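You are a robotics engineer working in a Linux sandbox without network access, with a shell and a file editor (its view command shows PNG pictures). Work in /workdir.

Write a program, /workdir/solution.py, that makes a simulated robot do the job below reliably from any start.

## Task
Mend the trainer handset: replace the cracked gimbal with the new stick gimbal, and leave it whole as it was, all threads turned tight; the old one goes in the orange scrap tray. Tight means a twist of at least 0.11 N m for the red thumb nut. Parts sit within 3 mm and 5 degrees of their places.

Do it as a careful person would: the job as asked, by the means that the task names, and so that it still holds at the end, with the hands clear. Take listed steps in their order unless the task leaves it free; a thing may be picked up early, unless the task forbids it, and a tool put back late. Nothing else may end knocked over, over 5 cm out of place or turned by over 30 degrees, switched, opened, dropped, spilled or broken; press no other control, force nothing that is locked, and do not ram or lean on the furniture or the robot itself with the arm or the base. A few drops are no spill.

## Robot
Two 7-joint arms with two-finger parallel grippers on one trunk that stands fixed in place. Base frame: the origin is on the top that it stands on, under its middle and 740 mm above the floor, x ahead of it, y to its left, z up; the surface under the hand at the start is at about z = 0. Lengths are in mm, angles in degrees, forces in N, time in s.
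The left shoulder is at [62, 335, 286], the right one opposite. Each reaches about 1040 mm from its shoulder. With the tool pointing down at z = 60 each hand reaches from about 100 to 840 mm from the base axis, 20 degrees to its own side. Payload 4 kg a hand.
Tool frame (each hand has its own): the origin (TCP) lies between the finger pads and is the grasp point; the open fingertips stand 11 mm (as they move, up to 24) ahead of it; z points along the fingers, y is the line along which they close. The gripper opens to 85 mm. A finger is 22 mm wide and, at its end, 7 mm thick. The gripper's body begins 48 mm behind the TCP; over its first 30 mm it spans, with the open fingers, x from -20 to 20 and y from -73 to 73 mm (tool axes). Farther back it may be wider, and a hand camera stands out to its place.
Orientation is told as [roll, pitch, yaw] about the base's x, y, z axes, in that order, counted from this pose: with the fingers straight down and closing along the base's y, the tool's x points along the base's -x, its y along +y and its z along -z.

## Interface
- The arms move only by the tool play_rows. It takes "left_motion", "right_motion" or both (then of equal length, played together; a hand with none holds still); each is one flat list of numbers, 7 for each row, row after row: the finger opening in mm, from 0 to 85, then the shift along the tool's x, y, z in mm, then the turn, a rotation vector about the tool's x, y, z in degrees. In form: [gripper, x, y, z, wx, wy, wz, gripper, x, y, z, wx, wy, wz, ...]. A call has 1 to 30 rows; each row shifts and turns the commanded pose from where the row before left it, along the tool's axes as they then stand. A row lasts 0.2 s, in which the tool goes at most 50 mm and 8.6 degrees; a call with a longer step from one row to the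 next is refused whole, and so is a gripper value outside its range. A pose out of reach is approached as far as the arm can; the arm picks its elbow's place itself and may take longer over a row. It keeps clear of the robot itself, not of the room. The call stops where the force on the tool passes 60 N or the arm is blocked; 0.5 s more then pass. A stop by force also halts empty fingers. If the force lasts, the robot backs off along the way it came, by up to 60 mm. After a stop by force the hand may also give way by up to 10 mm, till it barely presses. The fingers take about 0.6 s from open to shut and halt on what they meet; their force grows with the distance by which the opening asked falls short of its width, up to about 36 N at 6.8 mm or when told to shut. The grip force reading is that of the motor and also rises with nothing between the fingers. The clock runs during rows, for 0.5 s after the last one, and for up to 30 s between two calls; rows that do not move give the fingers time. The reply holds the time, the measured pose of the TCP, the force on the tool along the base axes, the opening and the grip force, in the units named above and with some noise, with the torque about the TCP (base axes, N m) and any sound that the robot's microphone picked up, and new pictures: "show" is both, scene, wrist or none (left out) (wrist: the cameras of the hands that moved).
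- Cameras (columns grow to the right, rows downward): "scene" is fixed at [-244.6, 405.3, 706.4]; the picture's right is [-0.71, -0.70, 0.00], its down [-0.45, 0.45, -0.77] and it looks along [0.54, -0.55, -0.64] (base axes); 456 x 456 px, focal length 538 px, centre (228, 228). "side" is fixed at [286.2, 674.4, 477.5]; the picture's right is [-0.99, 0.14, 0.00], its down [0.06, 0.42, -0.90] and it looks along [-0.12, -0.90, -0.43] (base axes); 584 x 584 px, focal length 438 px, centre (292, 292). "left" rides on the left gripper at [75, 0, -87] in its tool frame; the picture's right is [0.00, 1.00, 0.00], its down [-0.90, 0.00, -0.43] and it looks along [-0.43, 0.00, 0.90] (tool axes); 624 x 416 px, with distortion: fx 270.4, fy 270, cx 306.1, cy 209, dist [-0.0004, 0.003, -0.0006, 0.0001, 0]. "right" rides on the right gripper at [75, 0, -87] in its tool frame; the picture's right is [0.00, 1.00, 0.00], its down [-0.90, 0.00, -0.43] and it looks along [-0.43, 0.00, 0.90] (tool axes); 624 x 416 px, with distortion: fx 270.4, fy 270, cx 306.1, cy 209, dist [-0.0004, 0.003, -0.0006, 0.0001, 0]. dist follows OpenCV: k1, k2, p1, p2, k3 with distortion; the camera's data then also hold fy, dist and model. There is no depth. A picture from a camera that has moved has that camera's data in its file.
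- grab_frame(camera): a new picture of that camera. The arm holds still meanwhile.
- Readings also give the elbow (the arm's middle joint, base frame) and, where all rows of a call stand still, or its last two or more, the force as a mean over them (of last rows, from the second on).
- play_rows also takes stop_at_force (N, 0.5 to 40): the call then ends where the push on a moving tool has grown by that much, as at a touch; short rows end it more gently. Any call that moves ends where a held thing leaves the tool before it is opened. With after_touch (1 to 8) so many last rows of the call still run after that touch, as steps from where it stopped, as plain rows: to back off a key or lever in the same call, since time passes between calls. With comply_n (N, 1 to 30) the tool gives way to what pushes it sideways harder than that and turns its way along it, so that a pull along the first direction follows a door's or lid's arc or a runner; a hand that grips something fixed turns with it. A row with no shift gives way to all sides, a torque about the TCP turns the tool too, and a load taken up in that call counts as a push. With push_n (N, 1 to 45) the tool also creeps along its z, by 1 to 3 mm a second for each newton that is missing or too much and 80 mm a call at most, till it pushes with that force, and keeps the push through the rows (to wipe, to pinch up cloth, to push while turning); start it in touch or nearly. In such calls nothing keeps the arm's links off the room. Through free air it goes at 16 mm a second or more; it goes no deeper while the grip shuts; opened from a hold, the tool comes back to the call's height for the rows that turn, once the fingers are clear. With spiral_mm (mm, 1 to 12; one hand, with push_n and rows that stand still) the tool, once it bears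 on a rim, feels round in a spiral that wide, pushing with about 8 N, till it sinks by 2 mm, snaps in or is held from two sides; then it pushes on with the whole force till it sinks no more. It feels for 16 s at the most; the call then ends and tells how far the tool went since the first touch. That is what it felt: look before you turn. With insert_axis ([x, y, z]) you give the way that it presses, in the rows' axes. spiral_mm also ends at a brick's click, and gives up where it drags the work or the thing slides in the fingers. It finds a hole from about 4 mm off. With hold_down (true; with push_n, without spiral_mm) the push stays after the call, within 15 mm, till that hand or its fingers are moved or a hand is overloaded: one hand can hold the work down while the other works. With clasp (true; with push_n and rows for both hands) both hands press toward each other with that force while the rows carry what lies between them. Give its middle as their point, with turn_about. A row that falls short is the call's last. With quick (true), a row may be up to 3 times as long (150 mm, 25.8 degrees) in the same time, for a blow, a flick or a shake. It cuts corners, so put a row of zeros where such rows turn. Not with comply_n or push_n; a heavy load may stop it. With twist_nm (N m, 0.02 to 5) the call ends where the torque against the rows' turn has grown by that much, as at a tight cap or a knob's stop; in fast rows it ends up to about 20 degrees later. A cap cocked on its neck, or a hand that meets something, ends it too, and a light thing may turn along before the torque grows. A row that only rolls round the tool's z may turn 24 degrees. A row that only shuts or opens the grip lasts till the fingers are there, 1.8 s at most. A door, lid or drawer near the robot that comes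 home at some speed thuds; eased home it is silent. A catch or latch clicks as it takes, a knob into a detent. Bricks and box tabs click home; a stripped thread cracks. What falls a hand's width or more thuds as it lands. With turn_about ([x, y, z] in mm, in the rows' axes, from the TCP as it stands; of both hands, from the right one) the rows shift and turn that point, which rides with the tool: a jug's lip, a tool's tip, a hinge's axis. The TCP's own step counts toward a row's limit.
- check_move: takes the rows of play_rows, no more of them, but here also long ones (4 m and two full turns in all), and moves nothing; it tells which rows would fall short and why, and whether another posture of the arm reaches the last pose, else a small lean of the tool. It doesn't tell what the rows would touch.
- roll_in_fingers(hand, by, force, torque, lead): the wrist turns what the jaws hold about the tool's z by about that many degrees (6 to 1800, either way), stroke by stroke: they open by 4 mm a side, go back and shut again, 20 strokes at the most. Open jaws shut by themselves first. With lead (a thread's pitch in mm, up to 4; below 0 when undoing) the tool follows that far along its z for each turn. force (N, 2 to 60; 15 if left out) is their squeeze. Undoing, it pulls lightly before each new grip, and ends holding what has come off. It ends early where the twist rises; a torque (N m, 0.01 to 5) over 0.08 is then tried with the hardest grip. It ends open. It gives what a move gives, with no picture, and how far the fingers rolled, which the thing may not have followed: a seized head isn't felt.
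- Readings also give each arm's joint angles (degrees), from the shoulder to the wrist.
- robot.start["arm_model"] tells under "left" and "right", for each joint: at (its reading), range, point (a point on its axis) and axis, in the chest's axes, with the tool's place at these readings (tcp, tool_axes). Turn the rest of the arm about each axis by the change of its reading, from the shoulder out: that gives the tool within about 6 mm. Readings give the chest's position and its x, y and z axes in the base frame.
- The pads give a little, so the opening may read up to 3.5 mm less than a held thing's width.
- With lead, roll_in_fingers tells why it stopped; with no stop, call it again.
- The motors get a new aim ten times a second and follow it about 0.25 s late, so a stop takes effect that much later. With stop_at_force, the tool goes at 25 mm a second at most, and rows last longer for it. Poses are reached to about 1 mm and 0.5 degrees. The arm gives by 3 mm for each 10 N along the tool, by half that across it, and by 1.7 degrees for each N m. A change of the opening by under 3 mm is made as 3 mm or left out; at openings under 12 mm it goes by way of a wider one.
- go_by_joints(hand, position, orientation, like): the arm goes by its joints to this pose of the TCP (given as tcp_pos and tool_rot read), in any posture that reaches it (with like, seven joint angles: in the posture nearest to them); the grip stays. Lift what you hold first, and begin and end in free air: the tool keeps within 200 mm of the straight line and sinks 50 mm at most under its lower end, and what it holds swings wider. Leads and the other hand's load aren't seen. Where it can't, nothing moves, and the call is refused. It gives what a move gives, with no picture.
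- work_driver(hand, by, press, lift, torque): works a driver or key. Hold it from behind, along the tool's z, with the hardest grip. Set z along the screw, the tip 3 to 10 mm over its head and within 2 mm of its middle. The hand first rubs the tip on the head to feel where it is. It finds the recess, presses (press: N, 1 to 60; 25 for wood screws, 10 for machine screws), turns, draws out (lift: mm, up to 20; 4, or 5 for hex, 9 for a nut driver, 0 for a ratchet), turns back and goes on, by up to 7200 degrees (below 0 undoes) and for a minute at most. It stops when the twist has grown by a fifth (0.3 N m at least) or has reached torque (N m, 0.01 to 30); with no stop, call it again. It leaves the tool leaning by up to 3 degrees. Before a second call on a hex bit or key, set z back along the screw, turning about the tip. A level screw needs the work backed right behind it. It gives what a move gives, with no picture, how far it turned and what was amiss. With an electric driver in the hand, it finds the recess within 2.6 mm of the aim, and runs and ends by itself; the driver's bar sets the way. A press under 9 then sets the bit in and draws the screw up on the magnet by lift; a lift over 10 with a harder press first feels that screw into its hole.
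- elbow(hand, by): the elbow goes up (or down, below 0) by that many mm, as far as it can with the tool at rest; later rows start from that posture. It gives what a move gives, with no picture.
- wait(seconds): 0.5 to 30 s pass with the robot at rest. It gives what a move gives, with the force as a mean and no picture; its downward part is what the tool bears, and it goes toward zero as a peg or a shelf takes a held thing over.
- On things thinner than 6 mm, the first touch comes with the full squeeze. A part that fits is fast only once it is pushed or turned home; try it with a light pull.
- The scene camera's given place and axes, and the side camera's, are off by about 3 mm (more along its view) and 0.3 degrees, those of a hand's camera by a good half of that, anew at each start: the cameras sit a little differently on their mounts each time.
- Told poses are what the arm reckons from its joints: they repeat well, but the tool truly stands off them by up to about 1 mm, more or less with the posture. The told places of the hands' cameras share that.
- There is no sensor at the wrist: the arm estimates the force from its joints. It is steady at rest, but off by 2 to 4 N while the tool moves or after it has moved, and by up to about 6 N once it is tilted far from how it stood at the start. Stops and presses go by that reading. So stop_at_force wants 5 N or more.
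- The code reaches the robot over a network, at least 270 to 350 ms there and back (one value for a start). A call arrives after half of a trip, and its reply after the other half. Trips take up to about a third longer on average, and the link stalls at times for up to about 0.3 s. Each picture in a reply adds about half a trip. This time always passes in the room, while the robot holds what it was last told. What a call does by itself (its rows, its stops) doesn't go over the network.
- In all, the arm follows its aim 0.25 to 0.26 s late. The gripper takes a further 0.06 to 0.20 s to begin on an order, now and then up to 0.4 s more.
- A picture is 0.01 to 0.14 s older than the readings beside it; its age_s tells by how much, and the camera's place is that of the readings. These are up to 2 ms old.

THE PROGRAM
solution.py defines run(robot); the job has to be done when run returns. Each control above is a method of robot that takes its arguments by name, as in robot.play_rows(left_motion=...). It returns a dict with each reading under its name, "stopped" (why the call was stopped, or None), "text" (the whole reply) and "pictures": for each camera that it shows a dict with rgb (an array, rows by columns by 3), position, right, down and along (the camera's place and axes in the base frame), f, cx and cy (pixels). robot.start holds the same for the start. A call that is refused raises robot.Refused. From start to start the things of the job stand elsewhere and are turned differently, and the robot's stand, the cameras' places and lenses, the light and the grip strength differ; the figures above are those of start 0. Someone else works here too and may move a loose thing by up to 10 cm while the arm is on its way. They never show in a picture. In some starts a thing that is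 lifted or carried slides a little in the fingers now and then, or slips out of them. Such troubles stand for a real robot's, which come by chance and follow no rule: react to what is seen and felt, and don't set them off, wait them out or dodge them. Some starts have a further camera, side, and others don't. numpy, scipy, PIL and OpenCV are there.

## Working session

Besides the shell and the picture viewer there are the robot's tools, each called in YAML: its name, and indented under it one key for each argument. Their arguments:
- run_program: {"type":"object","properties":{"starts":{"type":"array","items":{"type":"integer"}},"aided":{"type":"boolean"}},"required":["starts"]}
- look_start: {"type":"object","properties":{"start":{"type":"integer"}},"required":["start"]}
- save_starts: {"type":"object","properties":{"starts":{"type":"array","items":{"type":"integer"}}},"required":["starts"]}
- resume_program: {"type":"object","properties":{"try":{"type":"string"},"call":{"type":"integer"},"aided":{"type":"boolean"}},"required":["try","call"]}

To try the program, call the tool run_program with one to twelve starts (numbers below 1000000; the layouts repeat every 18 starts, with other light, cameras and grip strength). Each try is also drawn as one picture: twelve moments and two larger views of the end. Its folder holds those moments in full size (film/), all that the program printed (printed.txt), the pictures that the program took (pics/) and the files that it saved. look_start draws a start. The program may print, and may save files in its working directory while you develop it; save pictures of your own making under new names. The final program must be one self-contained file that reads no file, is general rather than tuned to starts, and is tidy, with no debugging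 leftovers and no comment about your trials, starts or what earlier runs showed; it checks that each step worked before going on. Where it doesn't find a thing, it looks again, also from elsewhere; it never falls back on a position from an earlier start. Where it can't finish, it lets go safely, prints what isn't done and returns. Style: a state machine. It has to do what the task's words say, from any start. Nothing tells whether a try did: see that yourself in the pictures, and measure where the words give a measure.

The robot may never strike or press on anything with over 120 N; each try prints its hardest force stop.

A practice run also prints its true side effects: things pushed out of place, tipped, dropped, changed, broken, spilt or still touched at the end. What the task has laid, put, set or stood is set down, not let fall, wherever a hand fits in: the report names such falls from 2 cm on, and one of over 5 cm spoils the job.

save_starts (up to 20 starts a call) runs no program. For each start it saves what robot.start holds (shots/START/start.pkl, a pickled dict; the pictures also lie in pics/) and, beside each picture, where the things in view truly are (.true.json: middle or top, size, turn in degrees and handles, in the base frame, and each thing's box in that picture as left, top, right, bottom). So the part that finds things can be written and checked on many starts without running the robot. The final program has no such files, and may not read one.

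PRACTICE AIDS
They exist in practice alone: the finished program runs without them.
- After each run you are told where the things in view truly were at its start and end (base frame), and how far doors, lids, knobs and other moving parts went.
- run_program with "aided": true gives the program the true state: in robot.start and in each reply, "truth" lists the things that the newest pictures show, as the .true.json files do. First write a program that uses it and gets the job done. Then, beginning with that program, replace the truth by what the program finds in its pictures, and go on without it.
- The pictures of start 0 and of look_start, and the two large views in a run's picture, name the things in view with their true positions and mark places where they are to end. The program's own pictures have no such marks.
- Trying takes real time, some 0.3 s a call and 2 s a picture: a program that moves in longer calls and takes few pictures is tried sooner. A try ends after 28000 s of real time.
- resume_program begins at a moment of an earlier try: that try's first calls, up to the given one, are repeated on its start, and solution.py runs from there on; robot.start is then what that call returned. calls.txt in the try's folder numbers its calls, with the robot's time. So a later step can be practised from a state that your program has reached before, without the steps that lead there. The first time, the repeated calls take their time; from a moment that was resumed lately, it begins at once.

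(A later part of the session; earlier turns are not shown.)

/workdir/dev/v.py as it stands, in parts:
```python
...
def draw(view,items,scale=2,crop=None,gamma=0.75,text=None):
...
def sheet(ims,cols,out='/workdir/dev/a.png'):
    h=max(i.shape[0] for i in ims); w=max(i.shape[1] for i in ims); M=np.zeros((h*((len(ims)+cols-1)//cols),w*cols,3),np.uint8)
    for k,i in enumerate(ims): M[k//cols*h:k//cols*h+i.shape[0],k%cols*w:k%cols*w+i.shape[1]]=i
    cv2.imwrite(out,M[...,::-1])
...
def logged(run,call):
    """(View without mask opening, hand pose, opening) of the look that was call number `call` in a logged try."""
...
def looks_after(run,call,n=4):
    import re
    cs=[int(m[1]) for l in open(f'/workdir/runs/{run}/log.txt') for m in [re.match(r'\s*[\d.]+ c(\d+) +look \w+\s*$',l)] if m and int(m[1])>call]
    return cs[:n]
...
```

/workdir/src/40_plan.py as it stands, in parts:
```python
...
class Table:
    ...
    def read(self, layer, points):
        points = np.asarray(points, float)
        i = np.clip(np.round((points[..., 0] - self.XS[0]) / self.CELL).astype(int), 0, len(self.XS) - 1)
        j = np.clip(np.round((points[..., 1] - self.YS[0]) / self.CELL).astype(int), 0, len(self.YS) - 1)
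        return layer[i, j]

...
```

```bash
cd /workdir; cat > /tmp/x6.py <<'EOF'
exec(open('/workdir/dev/v.py').read())
ims=[]
for n in (36,37,40,43,44,46):
    for c in looks_after(f'022_start{n}',0,4)[1::2]:
        v,p,w=logged(f'022_start{n}',c); ims.append(draw(v,[],scale=0.75,text=f'{n} c{c}')); print(n,c,v.camera.p.round(),v.camera.R[:,2])
sheet(ims,4)
EOF
python /tmp/x6.py
```

```text
36 5 [365.  84. 775.] [ 0.1  -0.08 -0.99]
36 9 [ 428. -467.  776.] [ 0.12 -0.04 -0.99]
37 5 [404. 145. 777.] [ 0.12 -0.06 -0.99]
37 9 [ 443. -416.  775.] [ 0.12 -0.02 -0.99]
40 6 [444. 255. 776.] [ 0.13 -0.03 -0.99]
40 10 [ 399. -134.  776.] [ 0.11  0.07 -0.99]
43 5 [417. 169. 775.] [ 0.12 -0.05 -0.99]
43 9 [ 418. -168.  770.] [ 0.12  0.05 -0.99]
44 6 [441. 423. 775.] [ 0.13  0.03 -0.99]
44 10 [374. -96. 776.] [ 0.11  0.08 -0.99]
46 6 [374.  95. 775.] [ 0.1  -0.08 -0.99]
46 10 [ 453. -321.  771.] [ 0.13  0.   -0.99]
```

View /workdir/dev/a.png

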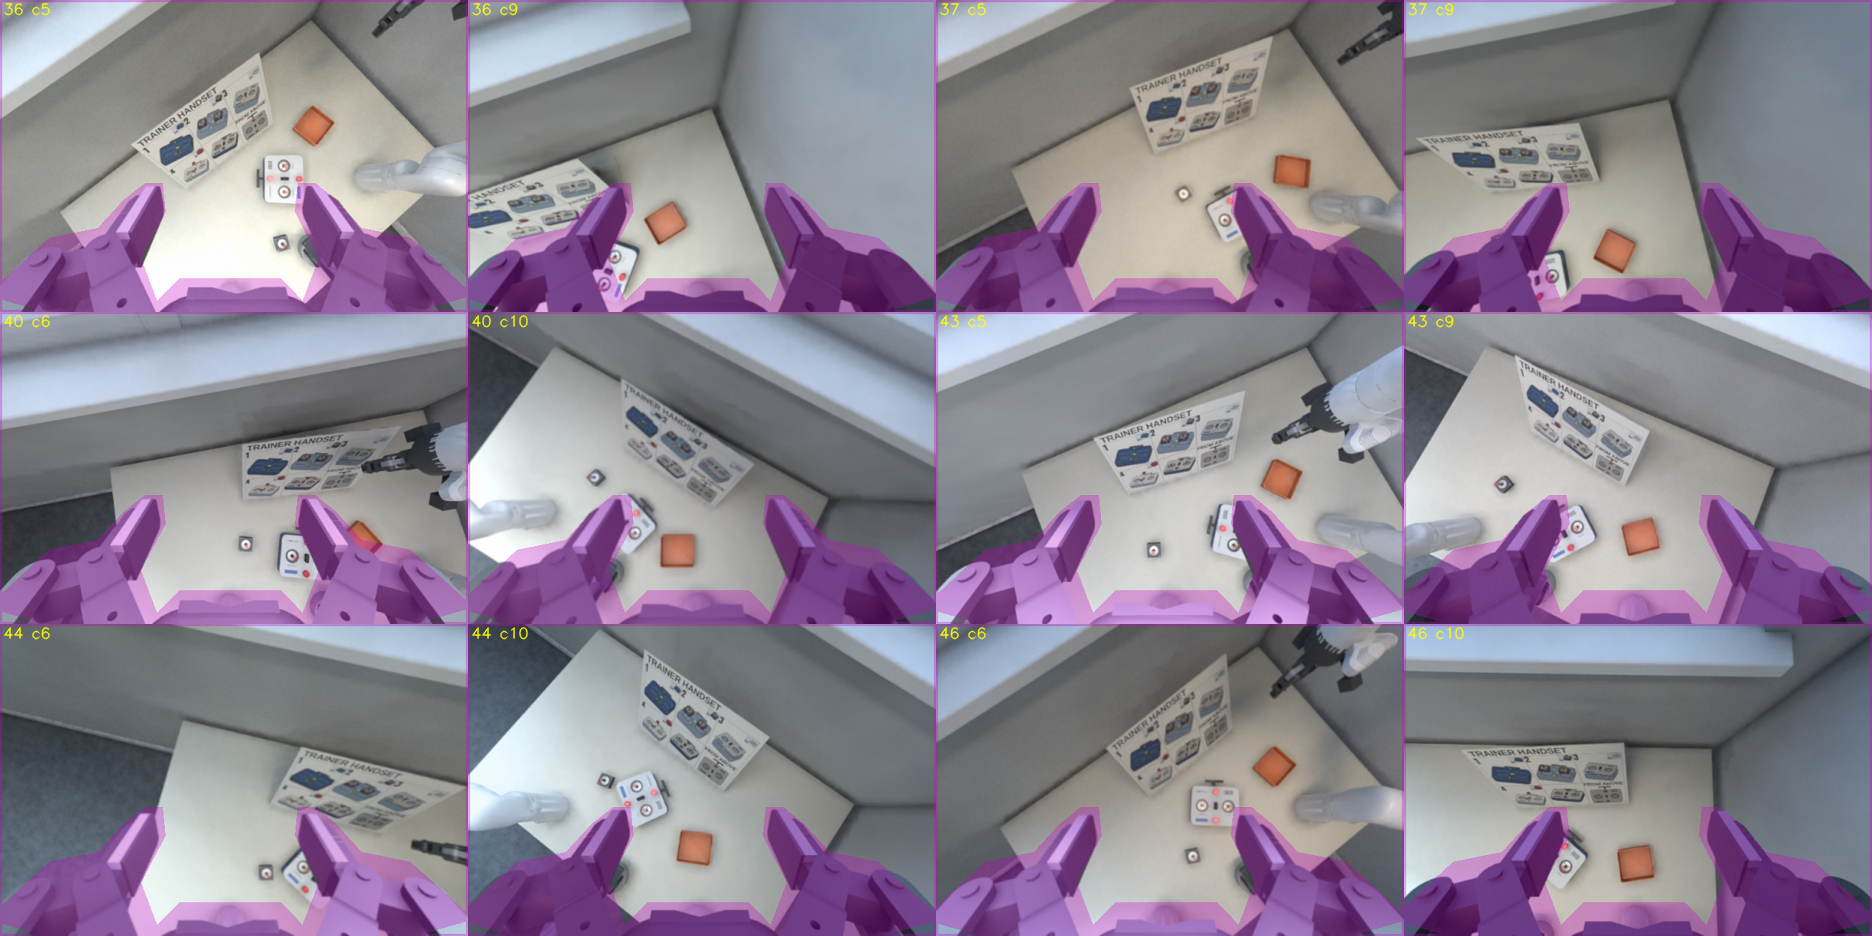

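```bash
cd /workdir; ls; ls dev src; wc -l src/*
```

```text
dev
old
pics
runs
shots
solution.py
src
src_v020
src_v021
src_v023
src_v024
src_v025
start0
dev:
a.png
b.png
build.py
c.png
chaos.py
chaos2.py
d.png
d3.py
d4.py
dims.py
dims2.py
dist.py
drops.py
e1.py
e2.py
e3.py
e4.py
e5.py
e6.py
e7.py
e8.py
ed.py
ev.sh
gimbal_events.pkl
lg.py
lib0.py
m0.png
m1.png
mont.py
q.py
q2.py
rect.py
shim.py
sn.py
start0.py
summ.py
t_fits.py
t_floor.py
t_gimbal.py
t_plan.py
t_rescue.py
t_restore.py
t_search.py
t_sight.py
t_wall.py
t_wide.py
tables.py
tight.py
tumbled.py
v.py
x_ctl.py
x_elbow.py
x_survey.py

src:
00_head.py
10_vision.py
20_parts.py
30_arm.py
40_plan.py
50_worker.py
60_job.py
    29 src/00_head.py
   477 src/10_vision.py
   260 src/20_parts.py
   253 src/30_arm.py
   322 src/40_plan.py
   384 src/50_worker.py
   399 src/60_job.py
  2124 total
```

```bash
cd /workdir; cat src/00_head.py src/10_vision.py
```

```text
"""Mend the trainer handset: swap its cracked gimbal for the new one.

The job is a state machine (class Job). Every part is found by fitting its
edges to the hand cameras' pictures, is looked at again just before it is
gripped, and is measured in the fingers before it is fitted.
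"""

import collections
import contextlib
import enum
import functools
import itertools
import math

import cv2
import numpy as np
from scipy.ndimage import maximum_filter1d
from scipy.optimize import least_squares
from scipy.spatial.transform import Rotation


class Setback(Exception):
    """A step did not come off; it may be tried again."""


class NoWay(Setback):
    """The robot refused a move, and nothing has moved."""


# ---------------------------------------------------------------- geometry

TOOL_DOWN = np.diag([-1.0, 1.0, -1.0])
UP = np.array([0.0, 0.0, 1.0])


def wrap(angle, period=360.0):
    return (angle + period / 2) % period - period / 2


def rotation(vector):
    """Matrix of a rotation vector given in degrees."""
    return Rotation.from_rotvec(vector, degrees=True).as_matrix()


def about_z(angle):
    return rotation([0.0, 0.0, angle])


def turn_of(matrix):
    return Rotation.from_matrix(matrix).as_rotvec(degrees=True)


def heading(vector):
    return math.degrees(math.atan2(vector[1], vector[0]))


def flat(vector):
    return math.hypot(vector[0], vector[1])


def tilted(tilts, spins=(0,), step=12.0):
    """Turns that tilt by these angles toward all sides, each after these spins about the vertical."""
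    return [about_z(toward) @ rotation([0, tilt, 0]) @ about_z(spin) for tilt in tilts for spin in spins
            for toward in np.linspace(0, 360, round(360 / step * math.sin(math.radians(tilt))) or 1, endpoint=False)]


class Pose:
    """A rigid frame: position p and axes R."""

    def __init__(self, p, R):
        self.p, self.R = np.array(p, float), np.array(R, float)

    @staticmethod
    def level(x, y, z, yaw):
        return Pose([x, y, z], about_z(yaw))

    def __matmul__(self, other):
        return Pose(self.p + self.R @ other.p, self.R @ other.R)

    def inverse(self):
        return Pose(-self.R.T @ self.p, self.R.T)

    def at(self, points):
        return np.asarray(points, float) @ self.R.T + self.p

    def shifted(self, shift):
        return Pose(self.p + shift, self.R)

    def at_height(self, z):
        return Pose([self.p[0], self.p[1], z], self.R)

    def turned(self, angle):
        """The same place, turned about the vertical."""
        return Pose(self.p, about_z(angle) @ self.R)

    def nudged(self, change):
        """Shifted and turned along its own axes."""
        return self @ Pose(change[:3], rotation(change[3:]))

    @property
    def yaw(self):
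        return heading([self.R[0, 0] + self.R[1, 1], self.R[1, 0] - self.R[0, 1]])

    @property
    def tilt(self):
        return math.degrees(math.acos(np.clip(self.R[2, 2], -1, 1)))


HERE = Pose.level(0, 0, 0, 0)


# ---------------------------------------------------------------- pictures

RED, GREEN, BLUE, GREY, TINTED, REDNESS, NOT_RED = range(7)
OUT_OF_SIGHT = -9999

# Half of the gripper's own outline in a hand camera (tangents), by opening.
GRIPPER_OUTLINE = {
    0: [(0, .06), (.05, .06), (.11, .12), (.13, .26), (.32, .29), (1.2, .95), (0, .95), (0, .3), (0, .2)],
    48: [(.185, .085), (.245, .085), (.31, .14), (.39, .26), (.60, .30), (1.2, .80), (.19, .95), (.215, .45), (.165, .22)],
    85: [(.335, .13), (.42, .13), (.52, .21), (.65, .35), (.89, .40), (1.2, .68), (.27, .95), (.44, .50), (.32, .27)],
}
PALM_OUTLINE = [(0, .60), (.25, .60), (.40, .75), (.40, .95), (0, .95)]


class View:
    """A picture with its camera, and which of its pixels show the room."""

    def __init__(self, picture, opening, mount=None):
        """The mount is how the camera truly sits, once that is known."""
        rgb = cv2.GaussianBlur(np.asarray(picture["rgb"], np.float32), (0, 0), 0.6)
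        self.image = rgb
        axes = np.array([picture["right"], picture["down"], picture["along"]], float).T
        self.told = Pose(picture["position"], axes)
        self.camera = self.told if mount is None else self.told.nudged(mount)
        self.slack = 1.7 if mount is None else 1.1    # mm by which an edge may seem out of place
        self.doubt = 3.0 if mount is None else 0.0    # mm by which the camera may sit off its told place
        self.focal = np.array([picture["f"], picture.get("fy", picture["f"])], float)
        self.centre = np.array([picture["cx"], picture["cy"]], float)
        self.dist = np.array(picture.get("dist", np.zeros(5)), float)
        self.clear = np.zeros(rgb.shape[:2], np.uint8)
        self.clear[3:-3, 3:-3] = 1
        self.hide_gripper(opening)

    def hide_gripper(self, opening):
        table = np.array(list(GRIPPER_OUTLINE.values()))
        finger = np.apply_along_axis(lambda v: np.interp(opening, list(GRIPPER_OUTLINE), v), 0, table)
        for outline in (finger, np.array(PALM_OUTLINE)):
            for side in (-1, 1):
                corners = outline * [side, 1] * self.focal + self.centre
                cv2.fillPoly(self.clear, [np.round(corners).astype(np.int32)], 0)

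    def hide(self, body, *windows):
        """Leave out what lies behind a convex body, but for its windows; each is a set of points."""
        shown = np.ones_like(self.clear)
        for points in (body, *windows):
            pixels = self.project(points)
            pixels = np.round(pixels[pixels[:, 0] > OUT_OF_SIGHT]).astype(np.int32)
            if len(pixels):
                cv2.fillPoly(shown, [cv2.convexHull(pixels)], int(points is not body))
        self.clear &= cv2.erode(shown, np.ones((3, 3)))

    def covers(self, body, points):
        """Which points lie well inside the outline of a convex body."""
        corners = cv2.convexHull(self.project(body).astype(np.float32))[:, 0]
        outward = across(np.roll(corners, -1, axis=0) - corners, corners - corners.mean(axis=0))
        return np.max(self.project(points) @ outward.T - np.sum(corners * outward, axis=1), axis=1) < -1.2

    def project(self, points, camera=None):
        camera = camera or self.camera
        local = (np.asarray(points, float) - camera.p) @ camera.R
        depth = np.maximum(local[..., 2], 1.0)
        x, y = local[..., 0] / depth, local[..., 1] / depth
        r2 = x * x + y * y
        k1, k2, p1, p2, k3 = self.dist
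        gain = 1 + r2 * (k1 + r2 * (k2 + r2 * k3))
        u = x * gain + 2 * p1 * x * y + p2 * (r2 + 2 * x * x)
        v = y * gain + p1 * (r2 + 2 * y * y) + 2 * p2 * x * y
        pixels = np.stack([u, v], axis=-1) * self.focal + self.centre
        pixels[(local[..., 2] < 20) | (r2 > 4)] = OUT_OF_SIGHT
        return pixels

    def sample(self, pixels):
        """Colours at these pixels, and whether each is in clear view."""
        grid = np.asarray(pixels, np.float32).reshape(len(pixels), -1, 2)
        colours = cv2.remap(self.image, grid, None, cv2.INTER_LINEAR)
        seen = cv2.remap(self.clear, grid, None, cv2.INTER_NEAREST) > 0
        red, green, blue = np.moveaxis(colours, 2, 0)
        high, low = np.maximum(np.maximum(red, green), blue), np.minimum(np.minimum(red, green), blue)
        colours = np.dstack([colours, (red + green + blue) / 3, 2 * high - low,
                             np.maximum(100 + red - 1.1 * green, 0), np.maximum(20 + green - 0.3 * red, 0)])
        return colours.reshape(pixels.shape[:-1] + (-1,)), seen.reshape(pixels.shape[:-1])

    def from_above(self, xs, ys, z):
        """The picture as a map of the level z: rows follow x, columns y."""
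        x, y = np.meshgrid(xs, ys, indexing="ij")
        return self.sample(self.project(np.stack([x, y, np.full(x.shape, z)], axis=-1)))


def is_dull(colours):
    """How far, from 0 to 1, colours are a dark grey."""
    high, low = colours[..., :3].max(axis=-1), colours[..., :3].min(axis=-1)
    return np.clip(3 - 8 * (high - low) / (high + 20), 0, 1) * np.clip((160 - high) / 40, 0, 1)


def is_red(colours):
    return np.clip(5 * colours[..., RED] / (colours[..., GREEN] + colours[..., BLUE] + 20) - 2.75, 0, 1)


# ---------------------------------------------------------------- shapes

# Kinds of level edge: the faces that meet there, as shares of its outward direction and of the vertical.
MARK = (0, 1), (0, 0)
UNDERMARK = (0, -1), (0, 0)
FAR = (1, 0), (0, 1)      # a solid's top edge, which stands out on its far side
NEAR = (1, 0), (0, -1)    # its foot, which stands out on the near side


def circle(x, y, radius, count):
    angles = (np.arange(count) + 0.5) * 2 * np.pi / count
    outward = np.stack([np.cos(angles), np.sin(angles)], axis=1)
    return np.array([x, y]) + radius * outward, outward


COMPASS = circle(0, 0, 1, 48)[1]


def sides(corners, inset, count):
    """Points along a counter-clockwise polygon, away from its corners."""
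    points, outward = [], []
    corners = np.array(corners, float)
    for a, b in zip(corners, np.roll(corners, -1, axis=0)):
        length = np.linalg.norm(b - a)
        along = (b - a) / length
        points += [a + along * s for s in np.linspace(inset, length - inset, count)]
        outward += [[along[1], -along[0]]] * count
    return np.array(points), np.array(outward)


def box(x, y, half_x, half_y, inset, count):
    return sides([(x - half_x, y - half_y), (x + half_x, y - half_y),
                  (x + half_x, y + half_y), (x - half_x, y + half_y)], inset, count)


def at_level(points, z):
    return np.column_stack([points, np.full(len(points), z)])


def prism(corners, bottom, top):
    """An upright convex solid, given by its corners."""
    return np.vstack([at_level(corners, bottom), at_level(corners, top)])


def block(x, y, half_x, half_y, bottom, top):
    return prism([(x + i * half_x, y + j * half_y) for i in (-1, 1) for j in (-1, 1)], bottom, top)


def drum(x, y, radius, bottom, top):
    return prism(circle(x, y, radius, 12)[0], bottom, top)


def distance_to(solid, points):
    """How far points are outside an upright convex solid."""
    beside = np.max(points[:, :2] @ COMPASS.T - np.max(solid[:, :2] @ COMPASS.T, axis=0), axis=1)
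    return np.max([beside, points[:, 2] - solid[:, 2].max(), solid[:, 2].min() - points[:, 2]], axis=0)


def edge_rows(*columns):
    """Rows of point, outward direction, tangent, two face normals, colour channel and contrast sign."""
    return np.hstack([np.broadcast_to(column, (len(columns[0]), np.shape(column)[-1])) for column in columns])


DARK, BRIGHT, EITHER = 1, -1, 0    # how the inside of an edge compares with the outside


def edge(outline, z, channel, inside=DARK, kind=MARK):
    """A level edge."""
    outward = at_level(outline[1], 0)
    faces = [out * outward + up * UP for out, up in kind]
    return edge_rows(at_level(outline[0], z), outward + faces[1], np.cross(UP, outward), *faces, [channel, inside])


def flanks(radius, count, heights, channel, inside=DARK):
    """The upright edges of a regular prism, of which two stand out at a time."""
    points, outward = circle(0, 0, radius, count)
    outward = at_level(outward, 0)
    faces = [outward @ about_z(side * 180 / count) for side in (-1, 1)]
    return np.vstack([edge_rows(at_level(points, z), outward, UP, *faces, [channel, inside]) for z in heights])


class Shape:
    """The edges by which a part is known, in the part's own frame."""

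    def __init__(self, period, *edges, solids=(), fills=(), guises=(np.eye(3),)):
        """The solids, the main one first, hide one another's edges; the guises are turns that a search may confuse.

        Each of the fills is a test of colour, and points inside the part at which it holds.
        """
        rows = np.vstack(edges)
        self.period, self.solids, self.fills = period, solids, fills
        self.points, self.outward, self.tangents = rows[:, :3], rows[:, 3:6], rows[:, 6:9]
        self.faces, self.channel, self.sign = rows[:, 9:15].reshape(-1, 2, 3), rows[:, 15].astype(int), rows[:, 16]
        self.marks = ~self.faces[:, 1].any(axis=1)
        self.radius = np.hypot(rows[:, 0], rows[:, 1]).max()
        self.middle = solids[0].mean(axis=0) if solids else self.points.mean(axis=0) * UP
        self.guises = [Pose(self.middle - turn @ self.middle, turn) for turn in guises]

    def yaws(self, near, within=180.0):
        """The turns about the vertical that a search has to try."""
        half = min(within, self.period / 2)
        return near + np.arange(-half, half + 1, 4.0 if self.radius > 40 else 10.0)

    def shown(self, view, pose):
        """Which edge points stand out: one of their faces is toward the camera, and the other is not."""
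        sight = pose.inverse().at(view.camera.p) - self.points
        facing = np.sum(self.faces * sight[:, None], axis=2) / np.linalg.norm(sight, axis=1, keepdims=True)
        shown = (facing.min(axis=1) < 0.02) & (facing.max(axis=1) > 0.12)
        for solid in self.solids:
            shown &= self.marks | ~view.covers(pose.at(solid), pose.at(self.points))
        return shown

    def filled(self, views, pose):
        """The share of its fills in view that have their colour."""
        shares = [1.0]
        for view, (test, points) in itertools.product(views, self.fills):
            colours, seen = view.sample(view.project(pose.at(points)))
            behind = view.covers(pose.at(self.solids[0]), pose.at(points)) & (distance_to(self.solids[0], points) > 0)
            shares += test(colours)[seen & ~behind].tolist()
        return np.mean(shares)


Match = collections.namedtuple("Match", "view points pixels normals found shown")
Fit = collections.namedtuple("Fit", "pose score seen")


def across(tangents, outward):
    """Unit normals to tangents in a plane, on their outward side."""
    normals = np.stack([tangents[:, 1], -tangents[:, 0]], axis=1)
    normals /= np.linalg.norm(normals, axis=1, keepdims=True) + 1e-9
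    return normals * np.sign(np.sum(normals * outward[:, :2], axis=1))[:, None]


def match_edges(view, shape, pose, reach):
    """Look for each visible edge point within reach pixels across the edge."""
    pixels, along, out = view.project(pose.at([shape.points, shape.points + shape.tangents, shape.points + shape.outward]))
    normals = across(along - pixels, out - pixels)
    steps = np.arange(-reach - 1.5, reach + 1.6, 0.5)
    colours, seen = view.sample(pixels[:, None] + steps[None, :, None] * normals[:, None])
    index = np.arange(len(pixels))
    values = colours[index, :, shape.channel]
    slope = values[:, 4:] - values[:, :-4]
    slope = np.where(shape.sign[:, None], slope * shape.sign[:, None], np.abs(slope))
    slope *= seen[:, 4:] & seen[:, :-4]
    contrast = slope / (values[:, 4:] + values[:, :-4] + 30)
    inner, offsets = slope[:, 1:-1], steps[3:-3]
    peak = (inner >= slope[:, :-2]) & (inner > slope[:, 2:]) & (inner > 4) & (contrast[:, 1:-1] > 0.035)
    merit = peak * np.sqrt(np.abs(contrast[:, 1:-1])) * np.exp(-0.5 * (offsets / reach) ** 2)
    best = merit.argmax(axis=1)
    a, b, c = (slope[index, best + k] for k in range(3))
    offset = offsets[best] + 0.25 * (a - c) / np.minimum(a - 2 * b + c, -1e-6)
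    middle, shown = len(steps) // 2, shape.shown(view, pose)
    visible = seen[:, middle - 3:middle + 4].all(axis=1) & shown
    found = merit[index, best] > 0
    pixels = pixels + (offset * found)[:, None] * normals
    return Match(view, shape.points[visible], pixels[visible], normals[visible], found[visible], shown.sum())


def edge_errors(match, pose, camera=None):
    if not match.found.any():
        return np.zeros(0)
    gaps = match.view.project(pose.at(match.points), camera) - match.pixels
    return np.sum(gaps * match.normals, axis=1)[match.found]


def solve(errors, start, spread, scale):
    """Robust least squares, each unknown held to zero by its spread."""
    x = np.array(start, float)
    free = np.flatnonzero(spread)
    for _ in range(3):
        now = errors(x)
        slopes = np.array([(errors(x + 0.01 * np.eye(len(x))[i]) - now) / 0.01 for i in free])
        weighted = slopes / (1 + (now / scale) ** 2) ** 2
        prior = 1 / np.asarray(spread, float)[free] ** 2
        x[free] -= np.linalg.solve(weighted @ slopes.T + np.diag(prior), weighted @ now + prior * x[free])
    return x


ON_TABLE = (6, 6, 0, 0, 0, 6)
IN_SPACE = (5, 5, 5, 8, 8, 8)
IN_HAND = (5, 5, 5, 8, 8, 0)


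def fit(views, shape, guess, spread=ON_TABLE, reaches=(7, 4, 2.5, 2)):
    """The pose near the guess at which the shape's edges lie on the pictures' edges.

    The score is the share of the edges in view that are found; seen is the share that is in view.
    """
    def seeming(x, view):
        return guess.nudged(x[:6]).shifted(view.doubt * view.camera.R @ x[6:])

    mount = np.array([0.7 * (len(views) > 1), 0.7 * (len(views) > 1), 1.0]) * any(view.doubt for view in views)
    change, spread = np.zeros(9), np.array([*spread[:5], spread[5] * (shape.period > 0), *mount])
    for reach in reaches:
        matches = [match_edges(view, shape, seeming(change, view), reach) for view in views]
        change = solve(lambda x: np.concatenate([edge_errors(m, seeming(x, m.view)) for m in matches]),
                       change, spread, reach / 2)
    hits = visible = shown = 0
    for view in views:
        pose = seeming(change, view)
        scale = view.focal[0] / np.linalg.norm(view.camera.p - pose.p)
        tolerance = np.clip(view.slack * scale, 1.0, 1.45 * view.slack)
        match = match_edges(view, shape, pose, 2 if tolerance < 1.7 else 3)
        hits += np.sum(np.abs(edge_errors(match, pose)) < tolerance)
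        visible, shown = visible + len(match.points), shown + match.shown
    pose = guess.nudged(change[:6])
    return Fit(pose, hits / max(visible, 20) * min(1.0, shape.filled(views, pose) / 0.75), visible / max(shown, 1))


def edge_strengths(view, xs, ys, z, channel, bins):
    """For each edge direction, how well each cell of the level z shows such an edge."""
    colours, seen = view.from_above(xs, ys, z)
    values = np.ascontiguousarray(colours[..., channel])
    scale = cv2.erode(seen.astype(np.uint8), np.ones((3, 3))) / (cv2.blur(values, (3, 3)) + 20)
    along_x, along_y = (cv2.Sobel(values, -1, *order) * scale / 8 for order in ((0, 1), (1, 0)))
    size = np.hypot(along_x, along_y) + 1e-6
    strengths = []
    for angle in np.arange(bins) * 2 * np.pi / bins:
        agreement = (along_x * math.cos(angle) + along_y * math.sin(angle)) / size
        strength = np.maximum(agreement, 0) ** 8 * size ** 2 / (size ** 2 + 0.02 ** 2)
        strengths.append(cv2.GaussianBlur(strength.astype(np.float32), (0, 0), 0.8))
    return np.array(strengths)


def template(shape, attitude, cell, bins):
    """Cell, level, channel and direction of edge points that may stand out from above."""
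    tangents, upward = shape.tangents @ attitude.R.T, shape.faces @ attitude.R[2]
    brighter = across(tangents, shape.outward @ attitude.R.T) * np.where(shape.sign == BRIGHT, -1, 1)[:, None]
    directions = np.round(np.arctan2(brighter[:, 1], brighter[:, 0]) * bins / (2 * np.pi)) % bins
    rows = np.column_stack([np.round(attitude.at(shape.points) / cell), shape.channel, directions]).astype(int)
    outlines = (upward.min(axis=1) < 0.25) & (upward.max(axis=1) > -0.25)
    rows = rows[np.where(shape.marks, upward[:, 0] > 0.5, outlines) & (np.abs(tangents[:, 2]) < 0.7)]
    return rows[np.unique(np.linspace(0, len(rows) - 1, 90).astype(int))]


def search(views, shape, centre, within, attitudes, spread=ON_TABLE, free=None, count=5, cell=2.5, bins=16):
    """Fits of a shape near a centre, best first.

    The attitudes are the heights and turns to try; free tells at which points there is room for its middle.
    """
    attitudes = [attitude.shifted(-attitude.at(shape.middle) * [1, 1, 0]) for attitude in attitudes]
    templates = [template(shape, attitude, cell, bins) for attitude in attitudes]
    pad, size = max(np.abs(rows[:, :2]).max() for rows in templates) + 2, int(2 * within / cell)
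    xs, ys = (middle - within + cell * np.arange(-pad, size + pad) for middle in centre[:2])
    places = np.stack(np.meshgrid(xs[pad:-pad], ys[pad:-pad], indexing="ij"), axis=-1)

    @functools.lru_cache(None)
    def layer(level, channel):
        return sum(edge_strengths(view, xs, ys, level * cell, channel, bins) for view in views)

    @functools.lru_cache(None)
    def filling(level, test):
        maps = (view.from_above(xs, ys, level * cell) for view in views)
        return np.mean([np.where(seen, test(colours), 0.7) for colours, seen in maps], axis=0) ** 2

    @functools.lru_cache(None)
    def room(level):
        return free(at_level(places.reshape(-1, 2), level * cell)).reshape(size, size) if free else 1

    best, best_index = np.zeros((size, size), np.float32), np.zeros((size, size), int)
    for index, rows in enumerate(templates):
        total = np.zeros_like(best)
        for i, j, level, channel, direction in (rows + [pad, pad, 0, 0, 0]).tolist():
            total += layer(level, channel)[direction, i:i + size, j:j + size]
        for test, points in shape.fills:
            cells = np.round(attitudes[index].at(points) / cell).astype(int) + [pad, pad, 0]
            total *= 0.5 + np.mean([filling(level, test)[i:i + size, j:j + size] for i, j, level in cells.tolist()], axis=0)
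        total *= room(round(attitudes[index].at(shape.middle)[2] / cell)) / (len(rows) + 10)
        best_index[total > best] = index
        best = np.maximum(best, total)
    fits = []
    for _ in range(count):
        i, j = np.unravel_index(best.argmax(), best.shape)
        guess = attitudes[best_index[i, j]].shifted([*places[i, j], 0])
        reach = np.clip(round(0.25 * shape.radius * views[0].focal[0] / np.linalg.norm(views[0].camera.p - guess.p)), 4, 9)
        rough = [fit(views, shape, guess @ guise, spread, (reach, 4)) for guise in shape.guises]
        for start in sorted(rough, key=lambda f: -f.score)[:6]:
            found = fit(views, shape, start.pose, spread, (3, 2, 2))
            if not free or free(found.pose.at([shape.middle]))[0]:
                fits.append(found._replace(score=found.score * min(1.0, found.seen / 0.4)))
        cv2.circle(best, (int(j), int(i)), int(max(15, min(30, shape.radius)) / cell), 0, -1)
    return sorted(fits, key=lambda f: -f.score)


def calibrate(views, shape, guess):
    """How a hand camera truly sits on its mount, from views of one part from all round."""
    x = np.zeros(12)
    for reach in (6, 3, 2, 2):
        for view in views:
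            view.camera = view.told.nudged(x[6:])
        matches = [match_edges(view, shape, guess.nudged(x[:6]), reach) for view in views]
        x = solve(lambda v: np.concatenate([edge_errors(m, guess.nudged(v[:6]), m.view.told.nudged(v[6:]))
                                            for m in matches]),
                  x, ON_TABLE + (3, 3, 5, 0.3, 0.3, 0.3), reach / 2)
    for view in views:
        view.camera = view.told.nudged(x[6:])
    return x[6:], guess.nudged(x[:6])
```

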